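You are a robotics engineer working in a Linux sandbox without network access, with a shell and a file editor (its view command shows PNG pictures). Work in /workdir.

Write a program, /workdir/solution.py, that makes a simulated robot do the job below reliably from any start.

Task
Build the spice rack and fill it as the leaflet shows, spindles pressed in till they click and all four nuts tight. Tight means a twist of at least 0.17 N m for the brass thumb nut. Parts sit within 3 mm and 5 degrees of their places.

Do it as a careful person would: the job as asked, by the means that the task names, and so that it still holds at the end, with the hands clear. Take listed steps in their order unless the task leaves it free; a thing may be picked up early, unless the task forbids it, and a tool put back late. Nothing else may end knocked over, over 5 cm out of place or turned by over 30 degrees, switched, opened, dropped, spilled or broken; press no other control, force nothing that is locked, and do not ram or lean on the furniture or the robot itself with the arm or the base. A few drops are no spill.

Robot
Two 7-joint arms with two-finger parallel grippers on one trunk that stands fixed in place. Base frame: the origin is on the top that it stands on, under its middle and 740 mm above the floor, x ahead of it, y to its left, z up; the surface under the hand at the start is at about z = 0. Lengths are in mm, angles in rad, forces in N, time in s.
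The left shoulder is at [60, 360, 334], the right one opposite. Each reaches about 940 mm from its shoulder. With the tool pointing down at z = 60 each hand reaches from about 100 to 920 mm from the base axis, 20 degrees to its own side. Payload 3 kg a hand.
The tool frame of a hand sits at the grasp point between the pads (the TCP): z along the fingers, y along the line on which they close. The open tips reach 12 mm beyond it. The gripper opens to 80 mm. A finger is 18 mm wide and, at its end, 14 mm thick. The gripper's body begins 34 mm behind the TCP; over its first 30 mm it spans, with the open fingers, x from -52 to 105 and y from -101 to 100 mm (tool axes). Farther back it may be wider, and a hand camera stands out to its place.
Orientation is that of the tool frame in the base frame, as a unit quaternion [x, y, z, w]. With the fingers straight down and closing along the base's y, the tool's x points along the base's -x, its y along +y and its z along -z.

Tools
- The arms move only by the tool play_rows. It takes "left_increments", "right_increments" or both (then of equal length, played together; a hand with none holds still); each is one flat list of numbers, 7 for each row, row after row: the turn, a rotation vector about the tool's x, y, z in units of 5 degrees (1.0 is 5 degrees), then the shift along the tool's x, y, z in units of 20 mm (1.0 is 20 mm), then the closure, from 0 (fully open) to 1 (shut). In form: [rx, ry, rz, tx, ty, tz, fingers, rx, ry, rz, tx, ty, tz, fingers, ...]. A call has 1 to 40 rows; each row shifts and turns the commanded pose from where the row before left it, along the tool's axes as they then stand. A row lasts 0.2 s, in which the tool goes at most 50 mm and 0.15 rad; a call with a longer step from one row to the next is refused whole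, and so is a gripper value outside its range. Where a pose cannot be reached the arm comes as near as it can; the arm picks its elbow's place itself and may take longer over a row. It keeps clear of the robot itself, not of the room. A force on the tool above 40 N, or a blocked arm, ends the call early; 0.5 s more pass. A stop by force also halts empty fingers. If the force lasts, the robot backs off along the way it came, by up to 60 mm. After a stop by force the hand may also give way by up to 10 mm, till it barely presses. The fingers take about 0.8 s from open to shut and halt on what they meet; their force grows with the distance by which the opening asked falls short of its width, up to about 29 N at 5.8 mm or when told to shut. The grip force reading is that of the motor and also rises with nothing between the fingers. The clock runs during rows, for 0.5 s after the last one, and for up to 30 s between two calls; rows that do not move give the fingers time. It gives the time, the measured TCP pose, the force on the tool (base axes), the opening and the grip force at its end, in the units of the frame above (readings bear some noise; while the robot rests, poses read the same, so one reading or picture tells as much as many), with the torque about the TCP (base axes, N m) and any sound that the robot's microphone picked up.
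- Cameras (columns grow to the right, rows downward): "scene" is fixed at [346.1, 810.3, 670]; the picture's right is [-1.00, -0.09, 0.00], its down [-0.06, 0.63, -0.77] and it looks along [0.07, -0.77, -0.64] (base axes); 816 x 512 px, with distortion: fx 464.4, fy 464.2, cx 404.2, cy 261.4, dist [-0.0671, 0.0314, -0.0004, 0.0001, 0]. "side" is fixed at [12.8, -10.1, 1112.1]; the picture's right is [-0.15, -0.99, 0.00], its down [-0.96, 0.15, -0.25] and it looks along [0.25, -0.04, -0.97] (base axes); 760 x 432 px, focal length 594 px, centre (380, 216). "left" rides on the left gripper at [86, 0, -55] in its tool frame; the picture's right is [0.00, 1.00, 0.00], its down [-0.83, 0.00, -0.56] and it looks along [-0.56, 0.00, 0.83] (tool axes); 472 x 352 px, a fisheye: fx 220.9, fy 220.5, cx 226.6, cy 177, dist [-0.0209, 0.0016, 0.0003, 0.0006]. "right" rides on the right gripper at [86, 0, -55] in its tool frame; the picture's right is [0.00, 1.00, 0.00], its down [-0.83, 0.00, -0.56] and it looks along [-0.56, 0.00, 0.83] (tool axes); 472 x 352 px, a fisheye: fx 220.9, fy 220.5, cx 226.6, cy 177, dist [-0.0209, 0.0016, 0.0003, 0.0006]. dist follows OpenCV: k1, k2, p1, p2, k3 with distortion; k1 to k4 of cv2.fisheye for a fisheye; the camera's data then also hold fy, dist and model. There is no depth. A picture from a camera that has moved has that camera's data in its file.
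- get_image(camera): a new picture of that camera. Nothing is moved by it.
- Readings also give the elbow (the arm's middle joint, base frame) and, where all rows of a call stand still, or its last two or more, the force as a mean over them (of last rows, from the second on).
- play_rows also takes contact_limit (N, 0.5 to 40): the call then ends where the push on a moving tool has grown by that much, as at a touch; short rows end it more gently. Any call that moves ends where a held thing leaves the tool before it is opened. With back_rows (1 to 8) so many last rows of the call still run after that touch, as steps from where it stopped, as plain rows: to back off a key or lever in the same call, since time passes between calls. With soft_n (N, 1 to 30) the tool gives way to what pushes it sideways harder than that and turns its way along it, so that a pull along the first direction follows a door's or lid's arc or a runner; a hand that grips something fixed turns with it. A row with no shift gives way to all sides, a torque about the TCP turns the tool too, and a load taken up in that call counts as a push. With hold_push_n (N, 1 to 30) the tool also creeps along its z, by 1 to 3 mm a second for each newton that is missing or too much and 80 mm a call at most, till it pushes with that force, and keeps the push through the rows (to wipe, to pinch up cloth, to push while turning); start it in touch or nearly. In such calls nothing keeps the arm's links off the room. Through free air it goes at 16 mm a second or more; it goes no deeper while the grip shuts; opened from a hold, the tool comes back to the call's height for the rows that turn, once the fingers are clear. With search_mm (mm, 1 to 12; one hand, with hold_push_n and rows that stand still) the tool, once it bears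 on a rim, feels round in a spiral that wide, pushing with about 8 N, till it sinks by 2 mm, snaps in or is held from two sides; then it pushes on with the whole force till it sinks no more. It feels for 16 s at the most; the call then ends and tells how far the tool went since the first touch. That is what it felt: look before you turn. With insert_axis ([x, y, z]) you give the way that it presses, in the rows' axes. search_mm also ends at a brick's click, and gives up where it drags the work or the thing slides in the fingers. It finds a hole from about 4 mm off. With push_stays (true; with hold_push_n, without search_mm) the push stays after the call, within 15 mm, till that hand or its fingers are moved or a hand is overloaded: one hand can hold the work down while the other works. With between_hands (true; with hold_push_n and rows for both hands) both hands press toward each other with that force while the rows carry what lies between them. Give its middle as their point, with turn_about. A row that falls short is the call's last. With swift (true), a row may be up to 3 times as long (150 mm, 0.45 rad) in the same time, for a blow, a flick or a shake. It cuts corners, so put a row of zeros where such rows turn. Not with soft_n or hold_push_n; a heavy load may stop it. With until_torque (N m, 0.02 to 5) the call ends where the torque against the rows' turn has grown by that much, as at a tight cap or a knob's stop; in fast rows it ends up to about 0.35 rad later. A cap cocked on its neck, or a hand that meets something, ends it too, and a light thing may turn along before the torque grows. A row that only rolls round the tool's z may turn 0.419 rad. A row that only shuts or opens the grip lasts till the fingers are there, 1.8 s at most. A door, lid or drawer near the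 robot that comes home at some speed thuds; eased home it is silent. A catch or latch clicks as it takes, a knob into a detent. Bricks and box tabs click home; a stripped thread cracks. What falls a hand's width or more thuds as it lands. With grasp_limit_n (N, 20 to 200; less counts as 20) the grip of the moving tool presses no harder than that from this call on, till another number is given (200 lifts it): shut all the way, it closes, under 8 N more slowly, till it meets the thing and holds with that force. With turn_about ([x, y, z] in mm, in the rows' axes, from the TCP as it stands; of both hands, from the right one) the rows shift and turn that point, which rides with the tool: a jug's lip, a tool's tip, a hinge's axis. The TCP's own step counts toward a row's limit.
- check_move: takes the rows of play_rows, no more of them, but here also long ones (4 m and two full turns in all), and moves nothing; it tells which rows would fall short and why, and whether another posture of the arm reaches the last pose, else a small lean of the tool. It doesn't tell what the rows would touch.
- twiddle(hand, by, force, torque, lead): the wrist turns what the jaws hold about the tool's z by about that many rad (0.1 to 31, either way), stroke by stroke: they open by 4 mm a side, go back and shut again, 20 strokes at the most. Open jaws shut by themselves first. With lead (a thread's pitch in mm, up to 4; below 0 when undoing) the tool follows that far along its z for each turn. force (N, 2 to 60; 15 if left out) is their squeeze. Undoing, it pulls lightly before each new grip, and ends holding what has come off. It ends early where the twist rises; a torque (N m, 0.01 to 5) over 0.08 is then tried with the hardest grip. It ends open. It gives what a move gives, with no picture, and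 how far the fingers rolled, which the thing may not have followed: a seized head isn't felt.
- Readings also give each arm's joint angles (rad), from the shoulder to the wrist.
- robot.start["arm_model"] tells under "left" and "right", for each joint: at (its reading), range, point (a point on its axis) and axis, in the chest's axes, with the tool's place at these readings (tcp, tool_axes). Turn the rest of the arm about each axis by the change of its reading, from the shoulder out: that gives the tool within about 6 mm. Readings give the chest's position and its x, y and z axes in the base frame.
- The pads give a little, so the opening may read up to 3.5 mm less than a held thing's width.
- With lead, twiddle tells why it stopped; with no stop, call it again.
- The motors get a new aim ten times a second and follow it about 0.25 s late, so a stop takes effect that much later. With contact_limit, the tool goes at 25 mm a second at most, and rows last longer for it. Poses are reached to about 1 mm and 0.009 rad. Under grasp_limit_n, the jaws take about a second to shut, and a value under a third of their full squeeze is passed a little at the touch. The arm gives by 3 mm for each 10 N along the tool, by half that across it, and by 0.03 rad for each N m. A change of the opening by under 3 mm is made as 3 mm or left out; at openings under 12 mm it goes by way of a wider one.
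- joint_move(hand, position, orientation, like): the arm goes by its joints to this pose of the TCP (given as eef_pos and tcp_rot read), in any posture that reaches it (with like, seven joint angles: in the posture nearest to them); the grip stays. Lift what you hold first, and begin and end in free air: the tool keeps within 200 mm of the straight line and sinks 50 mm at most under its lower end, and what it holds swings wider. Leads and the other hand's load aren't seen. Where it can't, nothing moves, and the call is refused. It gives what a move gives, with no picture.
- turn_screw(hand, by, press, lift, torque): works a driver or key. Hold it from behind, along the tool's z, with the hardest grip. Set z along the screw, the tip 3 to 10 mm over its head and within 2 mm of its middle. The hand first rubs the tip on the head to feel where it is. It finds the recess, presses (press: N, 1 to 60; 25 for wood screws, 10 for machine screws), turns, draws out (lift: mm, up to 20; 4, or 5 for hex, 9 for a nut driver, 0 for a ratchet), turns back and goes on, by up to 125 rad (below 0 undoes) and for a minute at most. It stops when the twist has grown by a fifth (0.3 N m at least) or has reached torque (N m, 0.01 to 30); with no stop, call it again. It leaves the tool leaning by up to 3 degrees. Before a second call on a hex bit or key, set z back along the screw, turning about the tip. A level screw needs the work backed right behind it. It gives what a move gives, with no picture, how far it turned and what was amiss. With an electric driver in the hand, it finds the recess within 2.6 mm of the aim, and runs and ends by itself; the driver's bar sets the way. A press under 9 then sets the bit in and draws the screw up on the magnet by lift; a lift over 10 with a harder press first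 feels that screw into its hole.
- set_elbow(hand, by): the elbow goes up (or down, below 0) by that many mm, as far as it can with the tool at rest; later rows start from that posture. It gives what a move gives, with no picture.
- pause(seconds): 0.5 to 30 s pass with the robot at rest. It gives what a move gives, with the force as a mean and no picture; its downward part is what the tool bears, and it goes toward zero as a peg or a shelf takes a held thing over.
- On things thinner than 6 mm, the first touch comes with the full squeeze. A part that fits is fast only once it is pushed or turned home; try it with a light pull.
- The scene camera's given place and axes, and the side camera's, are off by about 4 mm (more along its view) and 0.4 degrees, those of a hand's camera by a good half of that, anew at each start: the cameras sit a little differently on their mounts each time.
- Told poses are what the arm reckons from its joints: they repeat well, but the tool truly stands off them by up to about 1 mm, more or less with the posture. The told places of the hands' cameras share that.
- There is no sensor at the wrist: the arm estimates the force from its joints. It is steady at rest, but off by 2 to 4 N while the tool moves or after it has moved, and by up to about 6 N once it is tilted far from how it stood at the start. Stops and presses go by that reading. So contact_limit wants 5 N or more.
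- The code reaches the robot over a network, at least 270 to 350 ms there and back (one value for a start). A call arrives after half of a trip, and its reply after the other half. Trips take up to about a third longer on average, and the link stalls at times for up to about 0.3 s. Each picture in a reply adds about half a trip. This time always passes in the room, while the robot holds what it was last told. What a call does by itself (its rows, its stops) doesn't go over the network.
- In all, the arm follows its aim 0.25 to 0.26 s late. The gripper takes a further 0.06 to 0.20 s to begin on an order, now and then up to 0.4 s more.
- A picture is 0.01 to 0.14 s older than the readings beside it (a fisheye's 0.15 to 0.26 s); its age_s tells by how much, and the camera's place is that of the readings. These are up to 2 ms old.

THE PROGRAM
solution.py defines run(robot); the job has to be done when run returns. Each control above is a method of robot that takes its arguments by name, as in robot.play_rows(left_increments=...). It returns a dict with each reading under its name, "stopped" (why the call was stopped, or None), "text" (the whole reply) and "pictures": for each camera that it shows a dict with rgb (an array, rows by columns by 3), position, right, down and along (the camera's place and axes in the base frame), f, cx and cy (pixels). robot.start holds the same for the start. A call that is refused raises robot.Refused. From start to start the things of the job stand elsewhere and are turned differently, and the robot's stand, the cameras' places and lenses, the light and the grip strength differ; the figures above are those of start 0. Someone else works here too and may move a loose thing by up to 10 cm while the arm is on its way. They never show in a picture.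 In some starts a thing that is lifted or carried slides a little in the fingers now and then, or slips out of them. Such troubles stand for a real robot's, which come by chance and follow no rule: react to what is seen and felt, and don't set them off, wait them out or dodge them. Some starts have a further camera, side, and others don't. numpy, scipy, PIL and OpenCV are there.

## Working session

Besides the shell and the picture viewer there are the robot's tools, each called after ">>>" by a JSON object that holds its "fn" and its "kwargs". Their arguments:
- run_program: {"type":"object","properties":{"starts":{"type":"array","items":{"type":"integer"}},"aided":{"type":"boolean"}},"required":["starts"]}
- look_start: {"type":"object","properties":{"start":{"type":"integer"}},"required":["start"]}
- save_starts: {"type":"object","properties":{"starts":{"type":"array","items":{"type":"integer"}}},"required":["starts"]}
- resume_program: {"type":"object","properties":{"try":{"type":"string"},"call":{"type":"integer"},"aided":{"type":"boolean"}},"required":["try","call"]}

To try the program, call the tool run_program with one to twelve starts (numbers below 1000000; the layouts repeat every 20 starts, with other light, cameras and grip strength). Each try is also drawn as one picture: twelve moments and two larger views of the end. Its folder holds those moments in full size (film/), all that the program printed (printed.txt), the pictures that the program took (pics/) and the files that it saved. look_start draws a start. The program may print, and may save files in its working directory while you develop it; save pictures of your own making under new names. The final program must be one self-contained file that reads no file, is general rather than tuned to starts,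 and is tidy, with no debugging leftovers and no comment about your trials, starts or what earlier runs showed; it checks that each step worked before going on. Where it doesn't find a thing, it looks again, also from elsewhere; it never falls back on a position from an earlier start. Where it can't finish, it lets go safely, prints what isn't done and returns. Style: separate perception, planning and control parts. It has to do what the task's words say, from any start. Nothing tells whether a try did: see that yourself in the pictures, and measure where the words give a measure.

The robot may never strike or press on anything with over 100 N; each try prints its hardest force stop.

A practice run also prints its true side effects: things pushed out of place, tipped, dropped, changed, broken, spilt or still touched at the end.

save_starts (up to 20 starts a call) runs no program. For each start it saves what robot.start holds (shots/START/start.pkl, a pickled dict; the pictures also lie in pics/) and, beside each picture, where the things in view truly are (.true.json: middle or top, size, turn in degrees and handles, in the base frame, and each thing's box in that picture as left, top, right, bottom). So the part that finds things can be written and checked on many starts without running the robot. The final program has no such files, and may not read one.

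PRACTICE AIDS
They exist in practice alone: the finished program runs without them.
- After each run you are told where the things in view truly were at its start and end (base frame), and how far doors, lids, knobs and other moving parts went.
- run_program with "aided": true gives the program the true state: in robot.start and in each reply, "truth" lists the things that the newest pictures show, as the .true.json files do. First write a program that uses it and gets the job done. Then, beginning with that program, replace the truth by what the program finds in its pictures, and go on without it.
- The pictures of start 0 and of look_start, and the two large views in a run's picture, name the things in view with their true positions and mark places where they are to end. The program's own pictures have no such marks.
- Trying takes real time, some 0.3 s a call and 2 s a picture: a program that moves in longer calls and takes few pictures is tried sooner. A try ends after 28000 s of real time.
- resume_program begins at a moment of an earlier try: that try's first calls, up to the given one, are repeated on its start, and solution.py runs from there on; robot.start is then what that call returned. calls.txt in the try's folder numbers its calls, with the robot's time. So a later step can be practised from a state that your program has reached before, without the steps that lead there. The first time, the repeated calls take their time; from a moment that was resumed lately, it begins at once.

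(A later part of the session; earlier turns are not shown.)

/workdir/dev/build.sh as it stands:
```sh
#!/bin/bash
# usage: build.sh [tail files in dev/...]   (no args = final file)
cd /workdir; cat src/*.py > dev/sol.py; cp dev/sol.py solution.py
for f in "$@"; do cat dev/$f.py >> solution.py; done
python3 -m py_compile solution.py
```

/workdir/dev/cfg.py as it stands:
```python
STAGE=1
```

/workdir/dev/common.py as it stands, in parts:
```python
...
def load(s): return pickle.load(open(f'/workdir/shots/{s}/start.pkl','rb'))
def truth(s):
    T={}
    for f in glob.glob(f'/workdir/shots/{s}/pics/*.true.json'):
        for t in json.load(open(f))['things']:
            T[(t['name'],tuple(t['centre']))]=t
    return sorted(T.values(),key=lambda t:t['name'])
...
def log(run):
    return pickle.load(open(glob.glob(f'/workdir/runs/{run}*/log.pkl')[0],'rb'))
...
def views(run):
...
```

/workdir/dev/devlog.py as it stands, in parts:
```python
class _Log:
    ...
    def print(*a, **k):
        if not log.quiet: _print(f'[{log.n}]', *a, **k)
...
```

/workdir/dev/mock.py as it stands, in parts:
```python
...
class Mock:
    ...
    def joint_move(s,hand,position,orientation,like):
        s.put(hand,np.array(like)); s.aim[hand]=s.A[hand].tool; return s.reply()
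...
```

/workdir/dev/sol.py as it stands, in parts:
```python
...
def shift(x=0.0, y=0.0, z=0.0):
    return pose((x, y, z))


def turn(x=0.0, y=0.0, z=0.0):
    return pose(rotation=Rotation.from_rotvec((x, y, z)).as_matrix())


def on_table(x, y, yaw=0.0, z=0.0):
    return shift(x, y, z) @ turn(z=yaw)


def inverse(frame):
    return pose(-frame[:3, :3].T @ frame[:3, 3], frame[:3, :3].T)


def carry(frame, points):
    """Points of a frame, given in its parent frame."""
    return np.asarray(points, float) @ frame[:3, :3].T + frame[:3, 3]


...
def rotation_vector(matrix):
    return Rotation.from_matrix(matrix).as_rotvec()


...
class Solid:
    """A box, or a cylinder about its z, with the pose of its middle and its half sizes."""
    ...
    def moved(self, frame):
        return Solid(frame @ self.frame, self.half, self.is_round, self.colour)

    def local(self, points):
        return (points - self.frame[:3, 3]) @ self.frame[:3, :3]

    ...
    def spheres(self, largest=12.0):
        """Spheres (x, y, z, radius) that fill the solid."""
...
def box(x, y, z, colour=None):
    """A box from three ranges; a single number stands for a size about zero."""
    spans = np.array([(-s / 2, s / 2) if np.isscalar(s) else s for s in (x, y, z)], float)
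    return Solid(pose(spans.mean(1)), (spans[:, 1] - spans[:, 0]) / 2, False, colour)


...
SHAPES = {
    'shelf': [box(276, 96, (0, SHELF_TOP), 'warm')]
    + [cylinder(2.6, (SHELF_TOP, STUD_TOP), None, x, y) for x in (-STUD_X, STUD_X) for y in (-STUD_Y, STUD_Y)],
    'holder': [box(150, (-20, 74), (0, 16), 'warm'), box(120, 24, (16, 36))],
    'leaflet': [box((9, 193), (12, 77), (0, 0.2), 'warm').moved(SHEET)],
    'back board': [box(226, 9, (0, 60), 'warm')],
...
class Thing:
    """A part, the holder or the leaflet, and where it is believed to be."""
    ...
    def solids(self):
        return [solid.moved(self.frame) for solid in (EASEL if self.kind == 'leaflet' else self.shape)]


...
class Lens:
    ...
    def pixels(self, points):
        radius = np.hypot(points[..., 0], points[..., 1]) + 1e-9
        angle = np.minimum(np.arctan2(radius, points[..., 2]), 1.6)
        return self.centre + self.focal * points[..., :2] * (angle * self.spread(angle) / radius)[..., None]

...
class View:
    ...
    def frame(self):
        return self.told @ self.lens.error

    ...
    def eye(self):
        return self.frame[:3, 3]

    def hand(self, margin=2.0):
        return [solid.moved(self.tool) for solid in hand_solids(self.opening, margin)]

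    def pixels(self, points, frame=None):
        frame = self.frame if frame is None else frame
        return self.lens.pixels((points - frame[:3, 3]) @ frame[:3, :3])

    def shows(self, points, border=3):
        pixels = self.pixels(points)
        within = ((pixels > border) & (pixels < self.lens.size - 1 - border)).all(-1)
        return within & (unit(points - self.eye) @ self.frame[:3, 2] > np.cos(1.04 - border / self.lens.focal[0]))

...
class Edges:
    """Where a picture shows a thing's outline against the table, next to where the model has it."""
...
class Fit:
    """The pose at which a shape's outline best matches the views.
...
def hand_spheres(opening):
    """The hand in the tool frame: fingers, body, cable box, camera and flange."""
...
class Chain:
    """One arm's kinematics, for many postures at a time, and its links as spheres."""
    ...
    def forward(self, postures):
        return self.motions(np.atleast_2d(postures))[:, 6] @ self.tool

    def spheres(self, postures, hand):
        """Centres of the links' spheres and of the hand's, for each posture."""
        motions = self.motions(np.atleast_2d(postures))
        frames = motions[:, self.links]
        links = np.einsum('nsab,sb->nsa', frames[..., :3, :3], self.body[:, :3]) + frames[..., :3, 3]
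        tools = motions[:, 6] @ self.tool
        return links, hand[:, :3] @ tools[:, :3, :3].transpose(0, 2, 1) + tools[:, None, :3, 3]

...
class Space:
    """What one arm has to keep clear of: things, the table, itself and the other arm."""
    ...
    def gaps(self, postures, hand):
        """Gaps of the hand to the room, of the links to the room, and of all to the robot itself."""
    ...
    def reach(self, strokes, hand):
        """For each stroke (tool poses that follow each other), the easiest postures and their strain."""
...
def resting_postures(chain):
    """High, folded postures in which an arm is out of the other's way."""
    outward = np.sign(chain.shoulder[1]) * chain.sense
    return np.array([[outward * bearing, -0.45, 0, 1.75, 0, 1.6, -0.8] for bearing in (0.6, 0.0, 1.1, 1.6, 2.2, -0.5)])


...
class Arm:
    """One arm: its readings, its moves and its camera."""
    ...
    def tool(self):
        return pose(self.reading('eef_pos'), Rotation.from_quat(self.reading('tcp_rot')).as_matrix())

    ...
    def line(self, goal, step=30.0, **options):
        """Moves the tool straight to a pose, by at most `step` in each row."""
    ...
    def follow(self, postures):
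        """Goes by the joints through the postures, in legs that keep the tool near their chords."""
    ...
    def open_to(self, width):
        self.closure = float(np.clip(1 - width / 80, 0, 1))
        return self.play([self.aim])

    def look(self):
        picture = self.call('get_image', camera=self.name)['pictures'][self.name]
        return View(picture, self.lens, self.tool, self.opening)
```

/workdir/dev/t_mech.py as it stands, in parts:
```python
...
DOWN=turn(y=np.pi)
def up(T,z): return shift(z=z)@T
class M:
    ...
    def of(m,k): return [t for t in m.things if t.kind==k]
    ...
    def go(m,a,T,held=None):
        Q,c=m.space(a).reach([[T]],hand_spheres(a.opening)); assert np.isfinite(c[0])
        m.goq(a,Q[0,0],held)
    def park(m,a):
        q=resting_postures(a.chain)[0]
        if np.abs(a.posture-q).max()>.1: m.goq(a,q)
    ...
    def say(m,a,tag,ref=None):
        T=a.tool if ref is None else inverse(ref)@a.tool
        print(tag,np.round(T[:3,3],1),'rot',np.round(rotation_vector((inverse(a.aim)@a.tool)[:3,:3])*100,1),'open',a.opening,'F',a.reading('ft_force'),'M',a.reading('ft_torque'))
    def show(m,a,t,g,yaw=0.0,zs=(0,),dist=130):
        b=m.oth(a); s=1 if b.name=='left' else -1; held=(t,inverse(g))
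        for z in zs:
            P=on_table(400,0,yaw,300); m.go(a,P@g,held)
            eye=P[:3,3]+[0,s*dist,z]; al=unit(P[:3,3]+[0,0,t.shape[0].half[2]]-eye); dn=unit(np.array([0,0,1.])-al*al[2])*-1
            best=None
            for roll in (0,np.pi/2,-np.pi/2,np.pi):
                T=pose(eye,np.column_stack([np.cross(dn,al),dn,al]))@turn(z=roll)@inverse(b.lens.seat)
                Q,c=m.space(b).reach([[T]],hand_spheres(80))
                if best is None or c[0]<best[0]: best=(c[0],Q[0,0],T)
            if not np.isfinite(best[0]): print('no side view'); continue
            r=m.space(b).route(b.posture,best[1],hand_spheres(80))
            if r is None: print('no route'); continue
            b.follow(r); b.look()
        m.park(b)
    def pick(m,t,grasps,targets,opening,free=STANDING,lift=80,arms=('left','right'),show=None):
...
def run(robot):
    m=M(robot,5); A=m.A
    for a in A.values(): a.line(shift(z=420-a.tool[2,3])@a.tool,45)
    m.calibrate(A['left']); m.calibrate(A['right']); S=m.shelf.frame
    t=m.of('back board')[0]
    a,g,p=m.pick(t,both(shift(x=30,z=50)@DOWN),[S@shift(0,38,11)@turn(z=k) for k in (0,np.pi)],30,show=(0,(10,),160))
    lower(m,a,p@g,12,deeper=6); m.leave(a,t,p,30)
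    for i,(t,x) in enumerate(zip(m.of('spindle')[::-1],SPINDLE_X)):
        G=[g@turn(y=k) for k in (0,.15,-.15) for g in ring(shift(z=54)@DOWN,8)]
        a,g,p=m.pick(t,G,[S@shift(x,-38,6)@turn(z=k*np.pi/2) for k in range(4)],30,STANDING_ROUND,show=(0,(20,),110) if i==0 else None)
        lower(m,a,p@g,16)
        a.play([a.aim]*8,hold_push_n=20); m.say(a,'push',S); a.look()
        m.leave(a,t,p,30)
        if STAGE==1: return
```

View /workdir/dev/o.png

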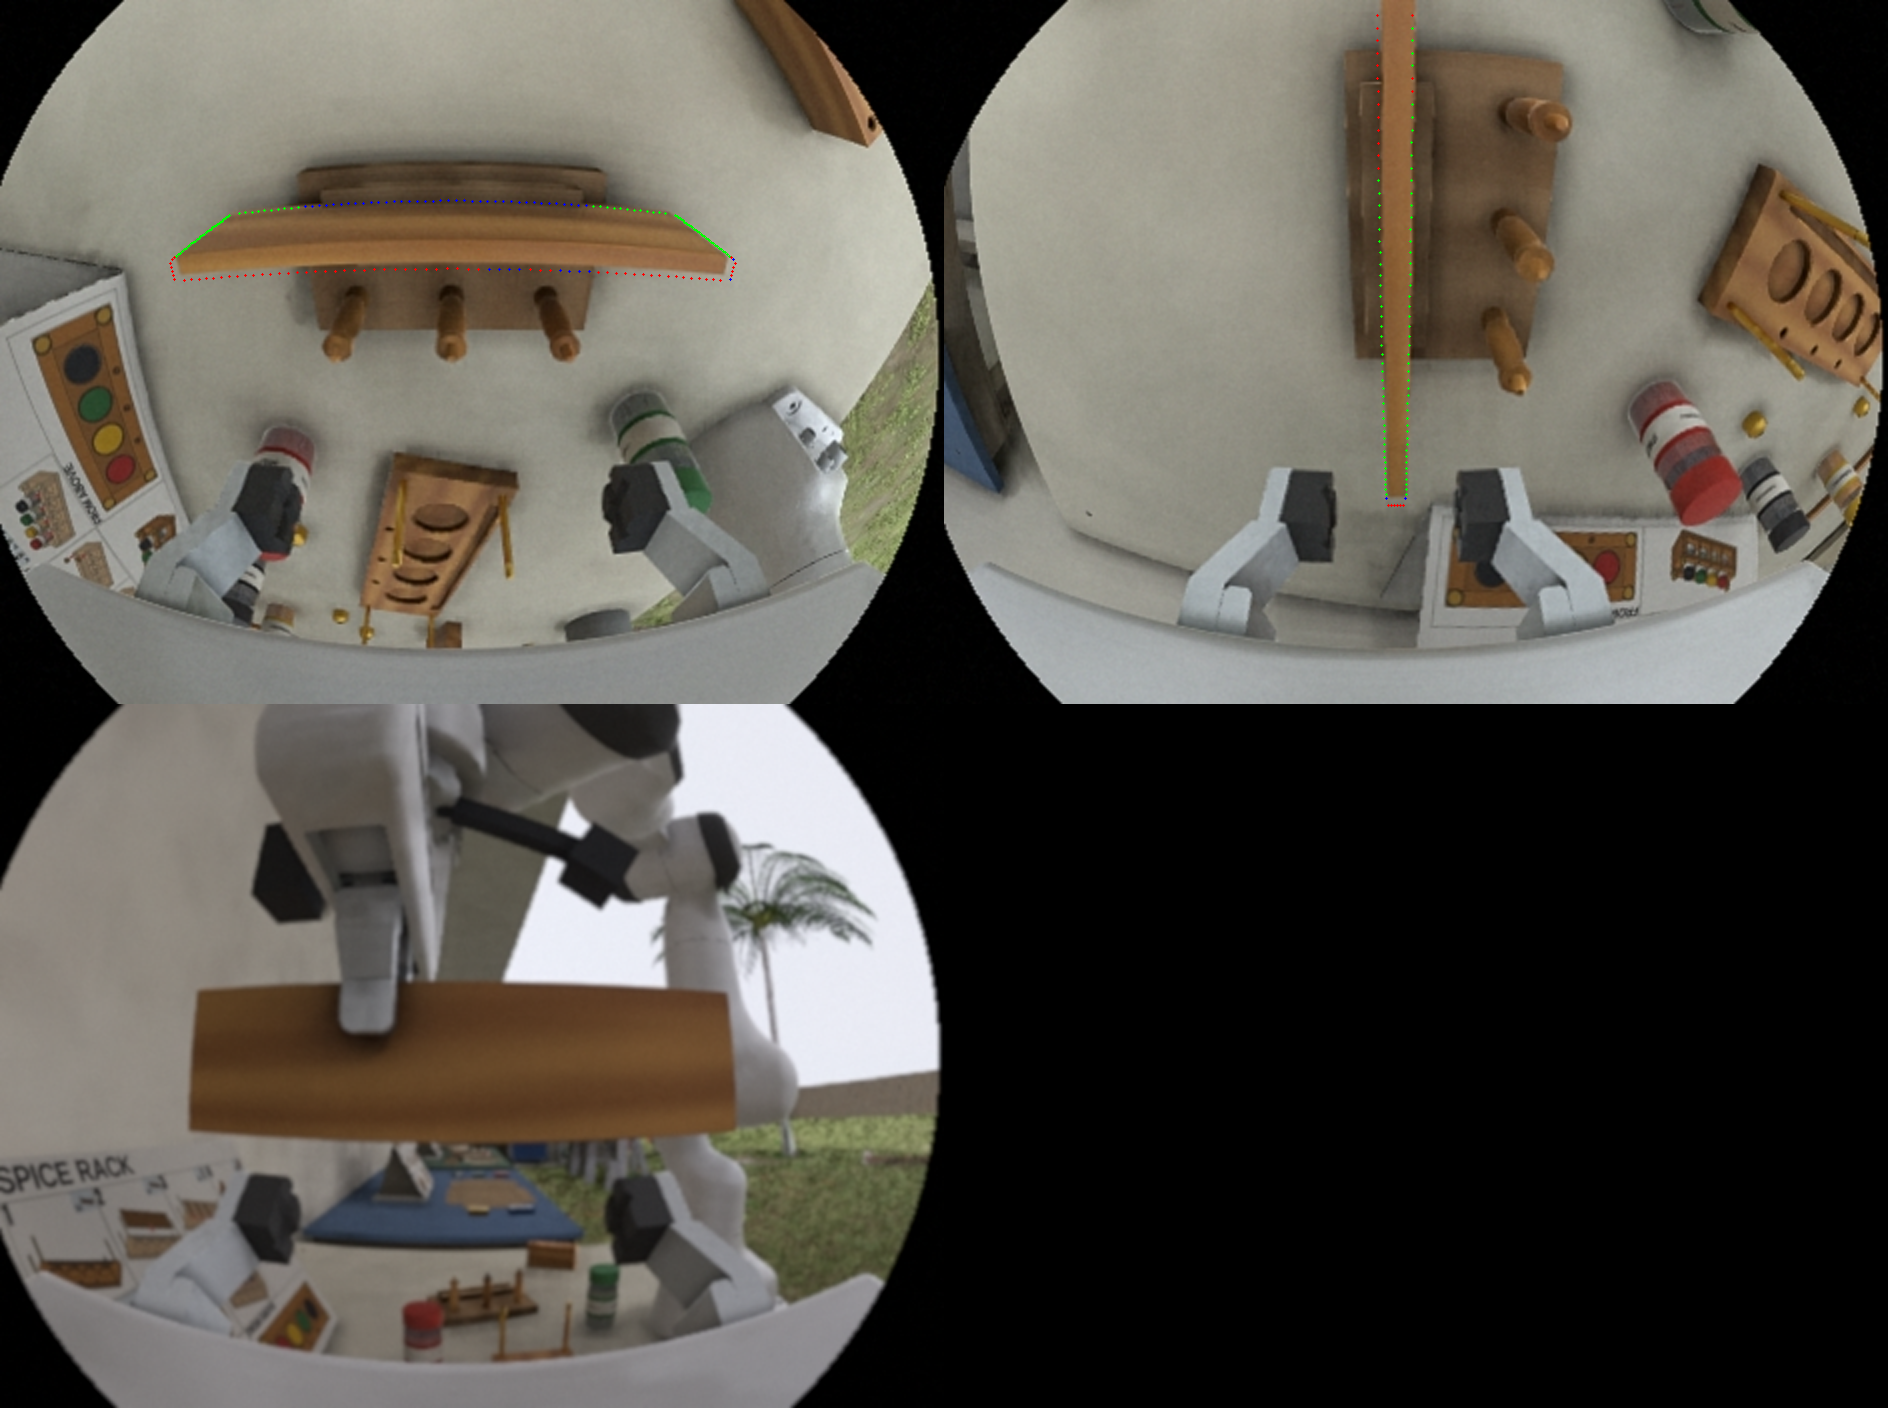

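```bash
cd /workdir/dev; cat >> common.py <<'EOF'
def rect(v,F,ur,vr,res,grid=10):
    "picture on the plane xy of frame F"
    import sol
    U,W=np.meshgrid(np.arange(ur[0],ur[1],res),np.arange(vr[1],vr[0],-res))
    q=v.pixels(sol.carry(F,np.stack([U,W,0*U],-1))).astype(np.float32)
    im=cv2.remap(v.rgb,q[...,0],q[...,1],cv2.INTER_CUBIC)
    for u in range(int(np.ceil(ur[0]/grid))*grid,int(ur[1]),grid):
        for w in range(int(np.ceil(vr[0]/grid))*grid,int(vr[1]),grid):
            cv2.circle(im,(int(round((u-ur[0])/res)),int(round((vr[1]-w)/res))),2 if u==0 or w==0 else 1,(0,0,255),-1)
    return im
def fitdims(make,p0,views,others=(),rounds=4,reach=(6,3,2,2)):
    "make(p)->solids; fits p by edges"
    import sol
    p=np.array(p0,float)
    for r in reach:
        S=make(p); E=[]
        for v in views:
            for i,s in enumerate(S):
                if s.colour is None: continue
                rest=[sol.Solid(x.frame,x.half,x.is_round,None) if j!=i else x for j,x in enumerate(S)]
                e=sol.Edges(v,rest,list(others)+v.hand(),r,{}); E.append((i,e,s.local(e.points)/s.half))
        def res(q):
            S=make(q)
            return np.concatenate([(e.places-(e.normals*e.view.pixels(sol.carry(S[i].frame,l*S[i].half))).sum(1))[e.found] for i,e,l in E]+[(q-p0)*.02])
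        o=least_squares(res,p,loss='cauchy',f_scale=r/4); p=o.x
    return np.round(p,2),round(float(np.median(np.abs(o.fun))),2)
def calibrated(run,S0,last=27):
    import sol
    V,A,st=views(run)
    for h in A:
        vs=[v for v in V if v.name==h and v.call<last and v.eye[2]<300]
        A[h].shelf=sol.Fit(sol.SHAPES['shelf'],S0,vs,[],sol.STANDING,(10,6,3,2,2),calibrate=True).frame
    return {v.call:v for v in V},A
EOF
cat > a1.py <<'EOF'
from common import *
from sol import *
V,A=calibrated('010',on_table(304,-175,np.radians(91)))
hold=[s.moved(on_table(365,-500,np.radians(16))) for s in SHAPES['holder']]
print(fitdims(lambda p:[box(p[3],p[4],(p[5],p[6]),'warm').moved(on_table(p[0],p[1],np.radians(p[2])))],[365,-500,16,226,9,16,73],[V[29],V[32],V[35]]))
print(fitdims(lambda p:[box(p[1],9,(p[2],p[3]),'warm').moved(on_table(p[0],0))],[395,226,300,357],[V[49]]))
EOF
python3 a1.py
```

```text
(array([ 365.17, -499.38,   15.87,  227.13,    9.04,   10.5 ,   69.24]), 0.15)
(array([395.81, 219.34, 303.54, 360.7 ]), 0.18)
```

```bash
cd /workdir/dev; cat >> common.py <<'EOF'
NAMES={'rack shelf board':'shelf','gallery spindle':'spindle','brass thumb nut':'nut','paprika jar':'red jar','turmeric jar':'yellow jar','oregano jar':'green jar','pepper jar':'black jar'}
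def true_things(s):
    import sol
    out=[]
    for t in truth(s%20):
        k=NAMES.get(t['name'],t['name'])
        out.append(sol.Thing(k,sol.on_table(*t['centre'][:2],np.radians(t['yaw']+(90 if k=='end board' else 0)),t['foot_top_z'][0])))
        if k=='back board': out.append(sol.Thing('holder',out[-1].frame@sol.shift(z=-16)))
    return out
EOF
cat > a2.py <<'EOF'
from common import *
from sol import *
import collections
R=collections.defaultdict(list)
for run,s in [('005',0),('006_start4',4),('006_start5',5),('006_start6',6),('006_start7',7),('006_start8',8),('006_start12',12)]:
    T=true_things(s); sh=[t for t in T if t.kind=='shelf'][0]
    V,A=calibrated(run,sh.frame,999)
    for h in A:
        vs=[v for v in V.values() if v.name==h]
        for t in T:
            if t.kind in('nut','spindle','holder'): continue
            oth=[x for u in T if u is not t for x in u.solids()]
            use=[v for v in vs if v.shows(t.frame[None,:3,3]+[0,0,20],20)[0] and np.linalg.norm(v.eye-t.frame[:3,3])<520]
            if len(use)<3: continue
            f=Fit(t.shape,t.frame,use,oth,(15,15,15,0,0,0 if 'jar' in t.kind else 15),(6,3,2,2))
            if f.share>.6: R[t.kind].append((f.values[2],f.values[12]))
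for k,v in R.items(): print(k,len(v),np.round(np.median(v,0),2),np.round(np.std(v,0),2))
EOF
python3 a2.py
```

```text
end board 23 [-3.96 -0.21] [1.27 0.1 ]
grooved rail 6 [ 0.06 -0.34] [2.   0.06]
shelf 14 [ 0.1 -0.2] [0.22 0.08]
yellow jar 11 [-3.18 -0.17] [1.62 0.14]
back board 9 [-2.55 -0.31] [1.5  0.04]
green jar 4 [-3.58 -0.53] [0.65 0.17]
black jar 11 [-4.33 -0.23] [1.36 0.13]
bored rail 8 [-1.12 -0.32] [1.61 0.11]
red jar 7 [-2.77 -0.29] [1.74 0.11]
```

```bash
cd /workdir/dev; python3 - <<'EOF'
s=open('t_mech.py').read()
s=s.replace("b.follow(r); b.look()\n        m.park(b)","q0=b.posture; b.follow(r); b.look(); b.follow(r[-2::-1]+[q0])")
s=s.replace("    t=m.of('back board')[0]\n","""    if STAGE==0:
        a=A['left']; m.park(A['right']); a.open_to(0)
        for x,y,z in ((0,-110,0),(115,0,16),(28,0,12),(127,-38,89),(-115,0,16)):
            T=S@shift(x,y,z+12)@turn(z=-np.pi if x else np.pi/2)@DOWN
            m.go(a,up(T,110)); a.line(up(T,8)); a.line(up(T,-8),1,contact_limit=6); m.say(a,'touch',S); a.line(up(T,110))
        return
    t=m.of('back board')[0]
""")
open('t_mech.py','w').write(s)
EOF
echo "STAGE=0; REPLAY=('010',26)" > cfg.py; ./build.sh t_mech cfg devlog; python3 mock.py 5 | cut -c1-150; sed -n 24,28p ../runs/010*/calls.txt | cut -c1-100
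```

```text
[26] cal [ 0.61  0.84  0.    0.    0.    0.37  0.56 -2.53  0.63 -0.59  0.31  0.2
 -0.22]
[36] touch [   0. -110.    4.] rot [ 0. -0. -0.] open 0.0 F [ 1.9 -1.  -1.3] M [0.15 0.22 0.02]
[40] touch [115.   0.  20.] rot [0. 0. 0.] open 0.0 F [ 1.9 -1.  -1.3] M [0.15 0.22 0.02]
[44] touch [28.  0. 16.] rot [0. 0. 0.] open 0.0 F [ 1.9 -1.  -1.3] M [0.15 0.22 0.02]
[48] touch [127. -38.  93.] rot [0. 0. 0.] open 0.0 F [ 1.9 -1.  -1.3] M [0.15 0.22 0.02]
[52] touch [-115.    0.   20.] rot [0. 0. 0.] open 0.0 F [ 1.9 -1.  -1.3] M [0.15 0.22 0.02]
[53] calls 53 real time 2, cpu 3
24 45.9 s joint_move
25 48.4 s joint_move
26 48.8 s get_image
27 51.1 s joint_move
28 53.0 s joint_move
```

>>> {"fn": "resume_program", "kwargs": {"try": "010_start5", "call": 26}}

```text
start 5: the program ran to its end; ended at 98 s after 24 calls; force stops 2, the hardest at 61 N; side effects: none; picture: runs/011_start5/film.png
truly, at the start (base frame, mm): rack shelf board middle [304.0, -175.0, 45.0], turned 91.0 degrees; end board middle [219.0, 65.0, 25.0], turned -4.0 degrees; end board middle [211.0, -658.0, 25.0], turned 65.0 degrees; bored rail middle [169.0, 200.0, 5.0], turned 2.0 degrees; grooved rail middle [463.0, 222.0, 5.0], turned -10.0 degrees; back board middle [365.0, -500.0, 46.0], turned 16.0 degrees; paprika jar middle [435.0, -293.0, 46.0], turned 48.0 degrees; turmeric jar middle [454.0, 82.0, 46.0], turned -27.0 degrees; oregano jar middle [196.0, -395.0, 46.0], turned -108.0 degrees; pepper jar middle [483.0, -92.0, 46.0], turned 116.0 degrees; gallery spindle middle [304.0, -467.0, 40.0], turned -74.0 degrees; gallery spindle middle [352.0, -454.0, 40.0], turned -74.0 degrees; gallery spindle middle [400.0, -440.0, 40.0], turned -74.0 degrees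; brass thumb nut middle [326.0, 96.0, 9.0], turned 74.0 degrees; brass thumb nut middle [368.0, 42.0, 9.0], turned 121.0 degrees; brass thumb nut middle [64.0, 112.0, 9.0], turned 78.0 degrees
truly, at the end (base frame, mm): rack shelf board middle [306.0, -177.0, 45.0], turned 91.0 degrees; end board middle [219.0, 65.0, 25.0], turned -4.0 degrees; end board middle [211.0, -658.0, 25.0], turned 65.0 degrees; bored rail middle [169.0, 200.0, 5.0], turned 2.0 degrees; grooved rail middle [463.0, 222.0, 5.0], turned -10.0 degrees; back board middle [365.0, -500.0, 46.0], turned 16.0 degrees; paprika jar middle [435.0, -293.0, 46.0], turned 48.0 degrees; turmeric jar middle [454.0, 82.0, 46.0], turned -27.0 degrees; oregano jar middle [196.0, -395.0, 46.0], turned -108.0 degrees; pepper jar middle [483.0, -92.0, 46.0], turned 116.0 degrees; gallery spindle middle [304.0, -467.0, 40.0], turned -74.0 degrees; gallery spindle middle [352.0, -454.0, 40.0], turned -74.0 degrees; gallery spindle middle [400.0, -440.0, 40.0], turned -74.0 degrees; brass thumb nut middle [326.0, 96.0, 9.0], turned 74.0 degrees; brass thumb nut middle [368.0, 42.0, 9.0], turned 121.0 degrees; brass thumb nut middle [64.0, 112.0, 9.0], turned 78.0 degrees
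ed by as much as was asked; the commanded pose now lies on the row's line, as far along as the tool got
[40] touch [112.3  -1.3  55.2] rot [0. 0. 0.] open 0.0 F [-1.1 -0.1 -1.1] M [-0.08 -0.11 -0.01]
[41]  play_rows: stops so far: 2, the hardest at 61 N
[42]  joint_move: stops so far: 2, the hardest at 61 N
[43]  play_rows: stops so far: 2, the hardest at 61 N
[44]  play_rows: stops so far: 2, the hardest at 61 N | stopped in row 12 (left hand): the force on the tool changed by as much as was asked; the commanded pose now lies on the row's line, as far along as the tool got
[44] touch [28.4  0.1 22.5] rot [0. 0. 0.] open 0.0 F [-2.1  0.   0.3] M [-0.08 -0.26  0.04]
[45]  play_rows: stops so far: 2, the hardest at 61 N
[46]  joint_move: stops so far: 2, the hardest at 61 N
[47]  play_rows: stops so far: 2, the hardest at 61 N
[48]  play_rows: stops so far: 2, the hardest at 61 N | stopped in row 9 (left hand): the force on the tool changed by as much as was asked; the commanded pose now lies on the row's line, as far along as the tool got
[48] touch [127.5 -38.  101.9] rot [0. 0. 0.] open 0.0 F [-0.3 -0.5  1.6] M [ 0.   -0.09 -0.05]
[49]  play_rows: stops so far: 2, the hardest at 61 N
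[50] REFUSED joint_move it found no way there; nothing moved
nswer
Refused: it found no way there; nothing moved

During handling of the above exception, another exception occurred:

Traceback (most recent call last):
  File "solution.py", line 1047, in run
    try: _run(log)
         ~~~~^^^^^
  File "solution.py", line 993, in run
    m.go(a,up(T,110)); a.line(up(T,8)); a.line(up(T,-8),1,contact_limit=6); m.say(a,'touch',S); a.line(up(T,110))
    ~~~~^^^^^^^^^^^^^
  File "solution.py", line 924, in go
    m.goq(a,Q[0,0],held)
    ~~~~~^^^^^^^^^^^^^^^
  File "solution.py", line 921, in goq
    r=m.space(a,*([held[0]] if held else [])).route(a.posture,q,m.hand(a,held)); a.follow(r)
                                                                                 ~~~~~~~~^^^
  File "solution.py", line 877, in follow
    reply = self.call('joint_move', hand=self.name, position=self.aim[:3, 3].tolist(),
  File "solution.py", line 836, in call
    raise Setback(f'{control} was refused: {refusal}')
<run_path>.Setback: joint_move was refused: it found no way there; nothing moved

[50] calls 50 real time 21, cpu 2
```

```bash
cd /workdir/dev; grep touch ../runs/011*/printed.txt | cut -c1-120; grep -v "stops so far" ../runs/011*/printed.txt | head -0; python3 - <<'EOF'
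from common import *
st,it=log('011')
for i in (38,39): print(it[i][2]['text'][-420:])
print(np.round(it[48][2]['left_joint angles'],2), it[48][2]['left_eef_pos']); print({k:np.round(v,2) if k!='hand' else v for k,v in it[49][1].items()})
EOF
```

```text
[36] touch [   1.  -111.1   29.6] rot [0. 0. 0.] open 0.0 F [-0.4 -1.7  0.6] M [ 0.21 -0.07  0.04]
[40] touch [112.3  -1.3  55.2] rot [0. 0. 0.] open 0.0 F [-1.1 -0.1 -1.1] M [-0.08 -0.11 -0.01]
[44] touch [28.4  0.1 22.5] rot [0. 0. 0.] open 0.0 F [-2.1  0.   0.3] M [-0.08 -0.26  0.04]
[48] touch [127.5 -38.  101.9] rot [0. 0. 0.] open 0.0 F [-0.3 -0.5  1.6] M [ 0.   -0.09 -0.05]
    m.go(a,up(T,110)); a.line(up(T,8)); a.line(up(T,-8),1,contact_limit=6); m.say(a,'touch',S); a.line(up(T,110))
1.751, -0.012, 1.6, -0.791]
right_elbow: [5.9, -326.9, 654.1]
left joints allow a turn about the tool's z of: [3.84, -3.316]
chest position: [0.2, -0.1, 333.8]
chest axes: [[1.0, 0.0, 0.0], [0.0, 1.0, 0.0], [0.0, 0.0, 1.0]]
stops so far: 2, the hardest at 61 N
stopped in row 4 (left hand): the force on the tool passed its limit at 61 N (the readings are from after the stop); the commanded pose is now the measured one
.751, -0.012, 1.6, -0.791]
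right_elbow: [5.9, -326.9, 654.1]
left joints allow a turn about the tool's z of: [3.84, -3.316]
chest position: [0.2, -0.1, 333.8]
chest axes: [[1.0, 0.0, 0.0], [0.0, 1.0, 0.0], [0.0, 0.0, 1.0]]
stops so far: 2, the hardest at 61 N
stopped in row 4 (left hand): the force on the tool changed by as much as was asked; the commanded pose now lies on the row's line, as far along as the tool got
[ 0.92  0.02  0.05  2.39  0.    0.74 -0.58] [339.3, -47.2, 211.2]
{'hand': 'left', 'position': array([ 307.55, -289.93,  138.  ]), 'orientation': array([ 0.7 ,  0.72, -0.  , -0.  ]), 'like': array([ 1.21,  0.67,  0.  ,  1.6 ,  0.  ,  0.87, -0.34])}
```

```bash
cd /workdir/dev; python3 - <<'EOF'
from common import *
from sol import *
st,it=log('011')
C={h:Chain(st['arm_model'][h],np.array(st['chest position'])) for h in('left','right')}
r=it[48][2]; qr=np.array(r['right_joint angles']); q0=np.array(r['left_joint angles']); q1=np.array(it[49][1]['like'])
sp=Space(C['left'],C['right'],[],qr)
print(np.round(sp.gaps(np.linspace(q0,q1,8),hand_spheres(0))[2]))
print(r['right_eef_pos'],qr)
l,t=C['left'].spheres(q1,hand_spheres(0)); a=np.concatenate([l,t],1)[0]; ra=np.concatenate([C['left'].body[:,3],hand_spheres(0)[:,3]])
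d=np.linalg.norm(a[:,None]-sp.other[0][0],axis=2)-ra[:,None]-sp.other[1]
i,j=np.unravel_index(d.argmin(),d.shape); print(d.min(),a[i],ra[i],sp.other[0][0][j],sp.other[1][j])
EOF
```

```text
[200. 188. 162. 139. 120. 103.  88.  78.]
[406.8, -597.0, 656.5] [-0.572 -0.45  -0.017  1.751 -0.012  1.6   -0.791]
78.14738795194216 [ 245.57872115 -291.56147428  260.00574918] 26.0 [  99.17242047 -299.55951402  333.8       ] 60.0
```

View /workdir/runs/011_start5/film.png

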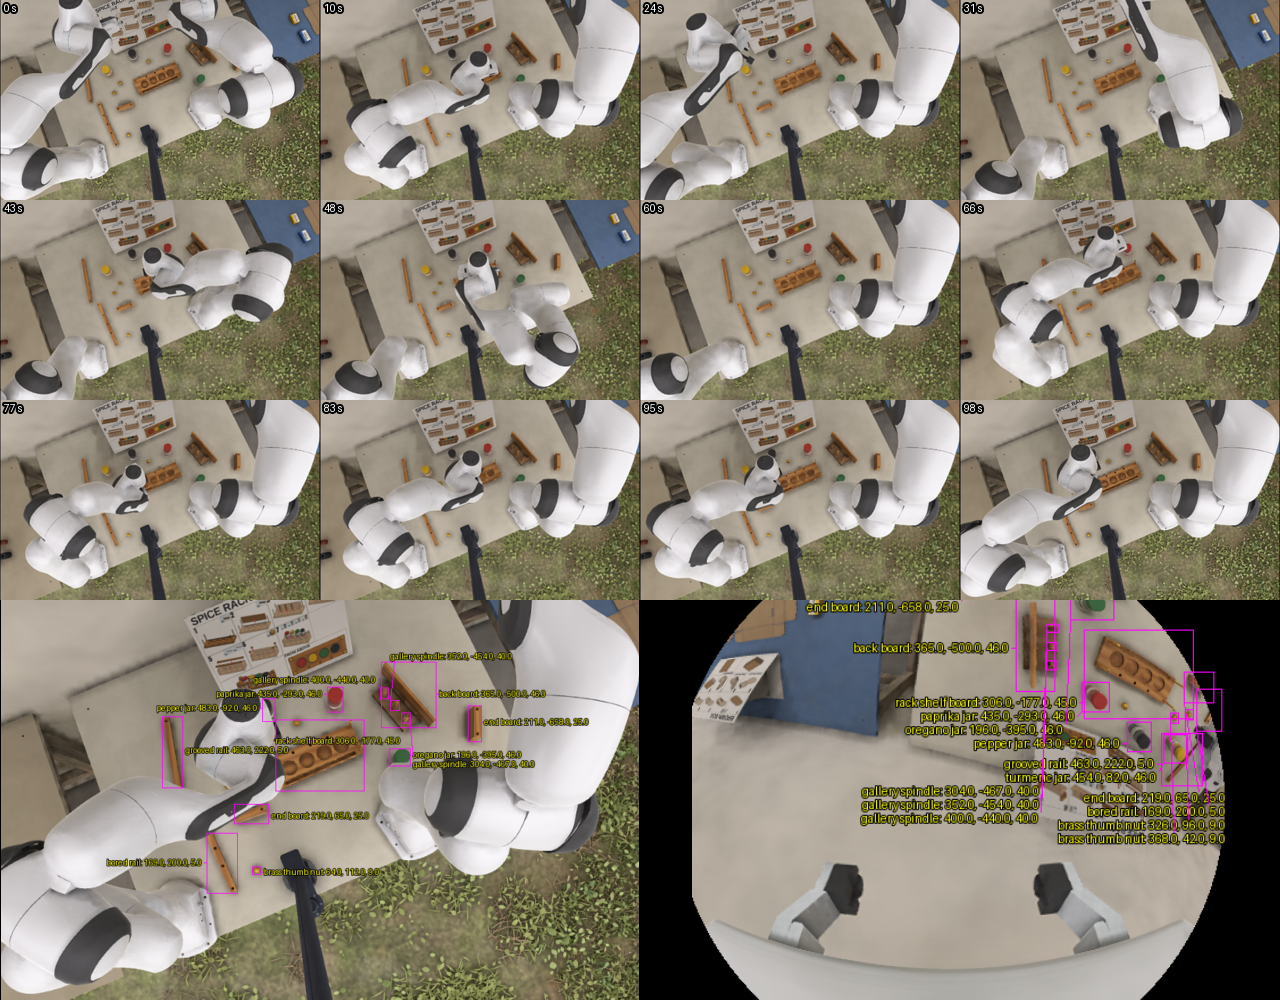

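```bash
cd /workdir/dev; cat > t_guard.py <<'EOF'
def rows_to(a,poses):
    T=a.tool; rows=[]
    for g in poses:
        st=inverse(T)@g; rows+=[*rotation_vector(st[:3,:3])/np.radians(5),*st[:3,3]/20,a.closure]; T=g
    return [float(x) for x in rows]
def run(robot):
    rd=dict(robot.start); 
    class R: start=pickle.load(open(glob.glob('/workdir/runs/010*/log.pkl')[0],'rb'))[0]
    A={h:Arm(R,h,rd) for h in('left','right')}; a=A['left']; a.closure=1.0
    R0=a.tool.copy(); R0[:3,3]=0
    P=[shift(307,y,138)@R0 for y in np.arange(-150,-420,-10)]
    r=robot.check_move(left_increments=rows_to(a,P)); print(r['text']); print({k:v for k,v in r.items() if k not in('text','pictures')})
import pickle,glob
EOF
./build.sh t_guard
```

```text
(no output)
```

>>> {"fn": "resume_program", "kwargs": {"try": "011_start5", "call": 49}}

```text
start 5: the program ran to its end; ended at 98 s after 1 calls; force stops 2, the hardest at 61 N; side effects: none; picture: runs/012_start5/film.png
truly, at the start (base frame, mm): rack shelf board middle [304.0, -175.0, 45.0], turned 91.0 degrees; end board middle [219.0, 65.0, 25.0], turned -4.0 degrees; end board middle [211.0, -658.0, 25.0], turned 65.0 degrees; bored rail middle [169.0, 200.0, 5.0], turned 2.0 degrees; grooved rail middle [463.0, 222.0, 5.0], turned -10.0 degrees; back board middle [365.0, -500.0, 46.0], turned 16.0 degrees; paprika jar middle [435.0, -293.0, 46.0], turned 48.0 degrees; turmeric jar middle [454.0, 82.0, 46.0], turned -27.0 degrees; oregano jar middle [196.0, -395.0, 46.0], turned -108.0 degrees; pepper jar middle [483.0, -92.0, 46.0], turned 116.0 degrees; gallery spindle middle [304.0, -467.0, 40.0], turned -74.0 degrees; gallery spindle middle [352.0, -454.0, 40.0], turned -74.0 degrees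; gallery spindle middle [400.0, -440.0, 40.0], turned -74.0 degrees; brass thumb nut middle [326.0, 96.0, 9.0], turned 74.0 degrees; brass thumb nut middle [368.0, 42.0, 9.0], turned 121.0 degrees; brass thumb nut middle [64.0, 112.0, 9.0], turned 78.0 degrees
truly, at the end (base frame, mm): rack shelf board middle [306.0, -177.0, 45.0], turned 91.0 degrees; end board middle [219.0, 65.0, 25.0], turned -4.0 degrees; end board middle [211.0, -658.0, 25.0], turned 65.0 degrees; bored rail middle [169.0, 200.0, 5.0], turned 2.0 degrees; grooved rail middle [463.0, 222.0, 5.0], turned -10.0 degrees; back board middle [365.0, -500.0, 46.0], turned 16.0 degrees; paprika jar middle [435.0, -293.0, 46.0], turned 48.0 degrees; turmeric jar middle [454.0, 82.0, 46.0], turned -27.0 degrees; oregano jar middle [196.0, -395.0, 46.0], turned -108.0 degrees; pepper jar middle [483.0, -92.0, 46.0], turned 116.0 degrees; gallery spindle middle [304.0, -467.0, 40.0], turned -74.0 degrees; gallery spindle middle [352.0, -454.0, 40.0], turned -74.0 degrees; gallery spindle middle [400.0, -440.0, 40.0], turned -74.0 degrees; brass thumb nut middle [326.0, 96.0, 9.0], turned 74.0 degrees; brass thumb nut middle [368.0, 42.0, 9.0], turned 121.0 degrees; brass thumb nut middle [64.0, 112.0, 9.0], turned 78.0 degrees
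left hand would fall short: row 27 (row 27: the arm is stretched; short by 10.0 mm and 0.0 rad; no clear posture reaches the last pose from here; it does with the tool turned by [-0.367, -0.384, 0.0] rad about the base axes)
{'stopped': None, 'left hand would fall short': 'row 27 (row 27: the arm is stretched; short by 10.0 mm and 0.0 rad; no clear posture reaches the last pose from here; it does with the tool turned by [-0.367, -0.384, 0.0] rad about the base axes)'}
```

```bash
cd /workdir/dev; cat > t_guard.py <<'EOF'
def run(robot):
    rd=dict(robot.start); 
    class R: start=pickle.load(open(glob.glob('/workdir/runs/010*/log.pkl')[0],'rb'))[0]
    A={h:Arm(R,h,rd) for h in('left','right')}; a=A['left']; a.closure=1.0; b=A['right']
    for x in A.values(): x.robot=robot
    R0=a.tool.copy(); R0[:3,3]=0; q0=a.posture
    def test(T,like=True):
        sp=Space(a.chain,b.chain,[],b.posture); Q,c=sp.reach([[T]],hand_spheres(0))
        if not np.isfinite(c[0]): return '-'
        g=sp.gaps(Q[0],hand_spheres(0))[2][0]
        try: robot.joint_move(hand='left',position=T[:3,3].tolist(),orientation=Rotation.from_matrix(T[:3,:3]).as_quat().tolist(),**({'like':Q[0,0].tolist()} if like else {}))
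        except robot.Refused as e: return 'X%d'%g
        rd.update(robot.joint_move(hand='left',position=a.chain.forward(q0)[0][:3,3].tolist(),orientation=Rotation.from_matrix(R0[:3,:3]).as_quat().tolist(),like=q0.tolist()))
        return 'ok%d'%g
    for yaw in (np.pi/2,np.pi):
      for z in (138,200):
        print(round(yaw,1),z,[test(on_table(307,y,yaw,z)@turn(y=np.pi)) for y in (-230,-260,-290,-320,-350)])
    print('nolike',test(on_table(307,-290,-np.pi/2,138)@turn(y=np.pi),False),test(on_table(307,-290,-np.pi/2,138)@turn(y=np.pi)),test(on_table(307,-260,-np.pi/2,138)@turn(y=np.pi)),test(on_table(307,-290,-np.pi/2,200)@turn(y=np.pi)))
    b.follow([resting_postures(b.chain)[3]])
    print('parked out',[test(on_table(307,y,-np.pi/2,138)@turn(y=np.pi)) for y in (-260,-290,-320,-350)])
import pickle,glob
EOF
./build.sh t_guard
```

```text
(no output)
```

>>> {"fn": "resume_program", "kwargs": {"try": "011_start5", "call": 49}}

```text
start 5: the program ran to its end; ended at 224 s after 47 calls; force stops 0; side effects: none; picture: runs/013_start5/film.png
truly, at the start (base frame, mm): rack shelf board middle [304.0, -175.0, 45.0], turned 91.0 degrees; end board middle [219.0, 65.0, 25.0], turned -4.0 degrees; end board middle [211.0, -658.0, 25.0], turned 65.0 degrees; bored rail middle [169.0, 200.0, 5.0], turned 2.0 degrees; grooved rail middle [463.0, 222.0, 5.0], turned -10.0 degrees; back board middle [365.0, -500.0, 46.0], turned 16.0 degrees; paprika jar middle [435.0, -293.0, 46.0], turned 48.0 degrees; turmeric jar middle [454.0, 82.0, 46.0], turned -27.0 degrees; oregano jar middle [196.0, -395.0, 46.0], turned -108.0 degrees; pepper jar middle [483.0, -92.0, 46.0], turned 116.0 degrees; gallery spindle middle [304.0, -467.0, 40.0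], turned -74.0 degrees; gallery spindle middle [352.0, -454.0, 40.0], turned -74.0 degrees; gallery spindle middle [400.0, -440.0, 40.0], turned -74.0 degrees; brass thumb nut middle [326.0, 96.0, 9.0], turned 74.0 degrees; brass thumb nut middle [368.0, 42.0, 9.0], turned 121.0 degrees; brass thumb nut middle [64.0, 112.0, 9.0], turned 78.0 degrees
truly, at the end (base frame, mm): rack shelf board middle [306.0, -177.0, 45.0], turned 91.0 degrees; end board middle [219.0, 65.0, 25.0], turned -4.0 degrees; end board middle [211.0, -658.0, 25.0], turned 65.0 degrees; bored rail middle [169.0, 200.0, 5.0], turned 2.0 degrees; grooved rail middle [463.0, 222.0, 5.0], turned -10.0 degrees; back board middle [365.0, -500.0, 46.0], turned 16.0 degrees; paprika jar middle [435.0, -293.0, 46.0], turned 48.0 degrees; turmeric jar middle [454.0, 82.0, 46.0], turned -27.0 degrees; oregano jar middle [196.0, -395.0, 46.0], turned -108.0 degrees; pepper jar middle [483.0, -92.0, 46.0], turned 116.0 degrees; gallery spindle middle [304.0, -467.0, 40.0], turned -74.0 degrees; gallery spindle middle [352.0, -454.0, 40.0], turned -74.0 degrees; gallery spindle middle [400.0, -440.0, 40.0], turned -74.0 degrees; brass thumb nut middle [326.0, 96.0, 9.0], turned 74.0 degrees; brass thumb nut middle [368.0, 42.0, 9.0], turned 121.0 degrees; brass thumb nut middle [64.0, 112.0, 9.0], turned 78.0 degrees
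1.6 138 ['ok91', 'ok82', 'ok77', 'X78', 'X74']
1.6 200 ['ok71', 'ok61', 'ok56', 'ok57', 'X64']
3.1 138 ['ok115', 'ok99', 'X85', 'X74', 'X68']
3.1 200 ['ok112', 'ok104', 'ok98', 'X88', 'X82']
nolike ok77 X77 ok82 ok56
parked out ['ok80', 'ok64', 'X53', 'X49']
```

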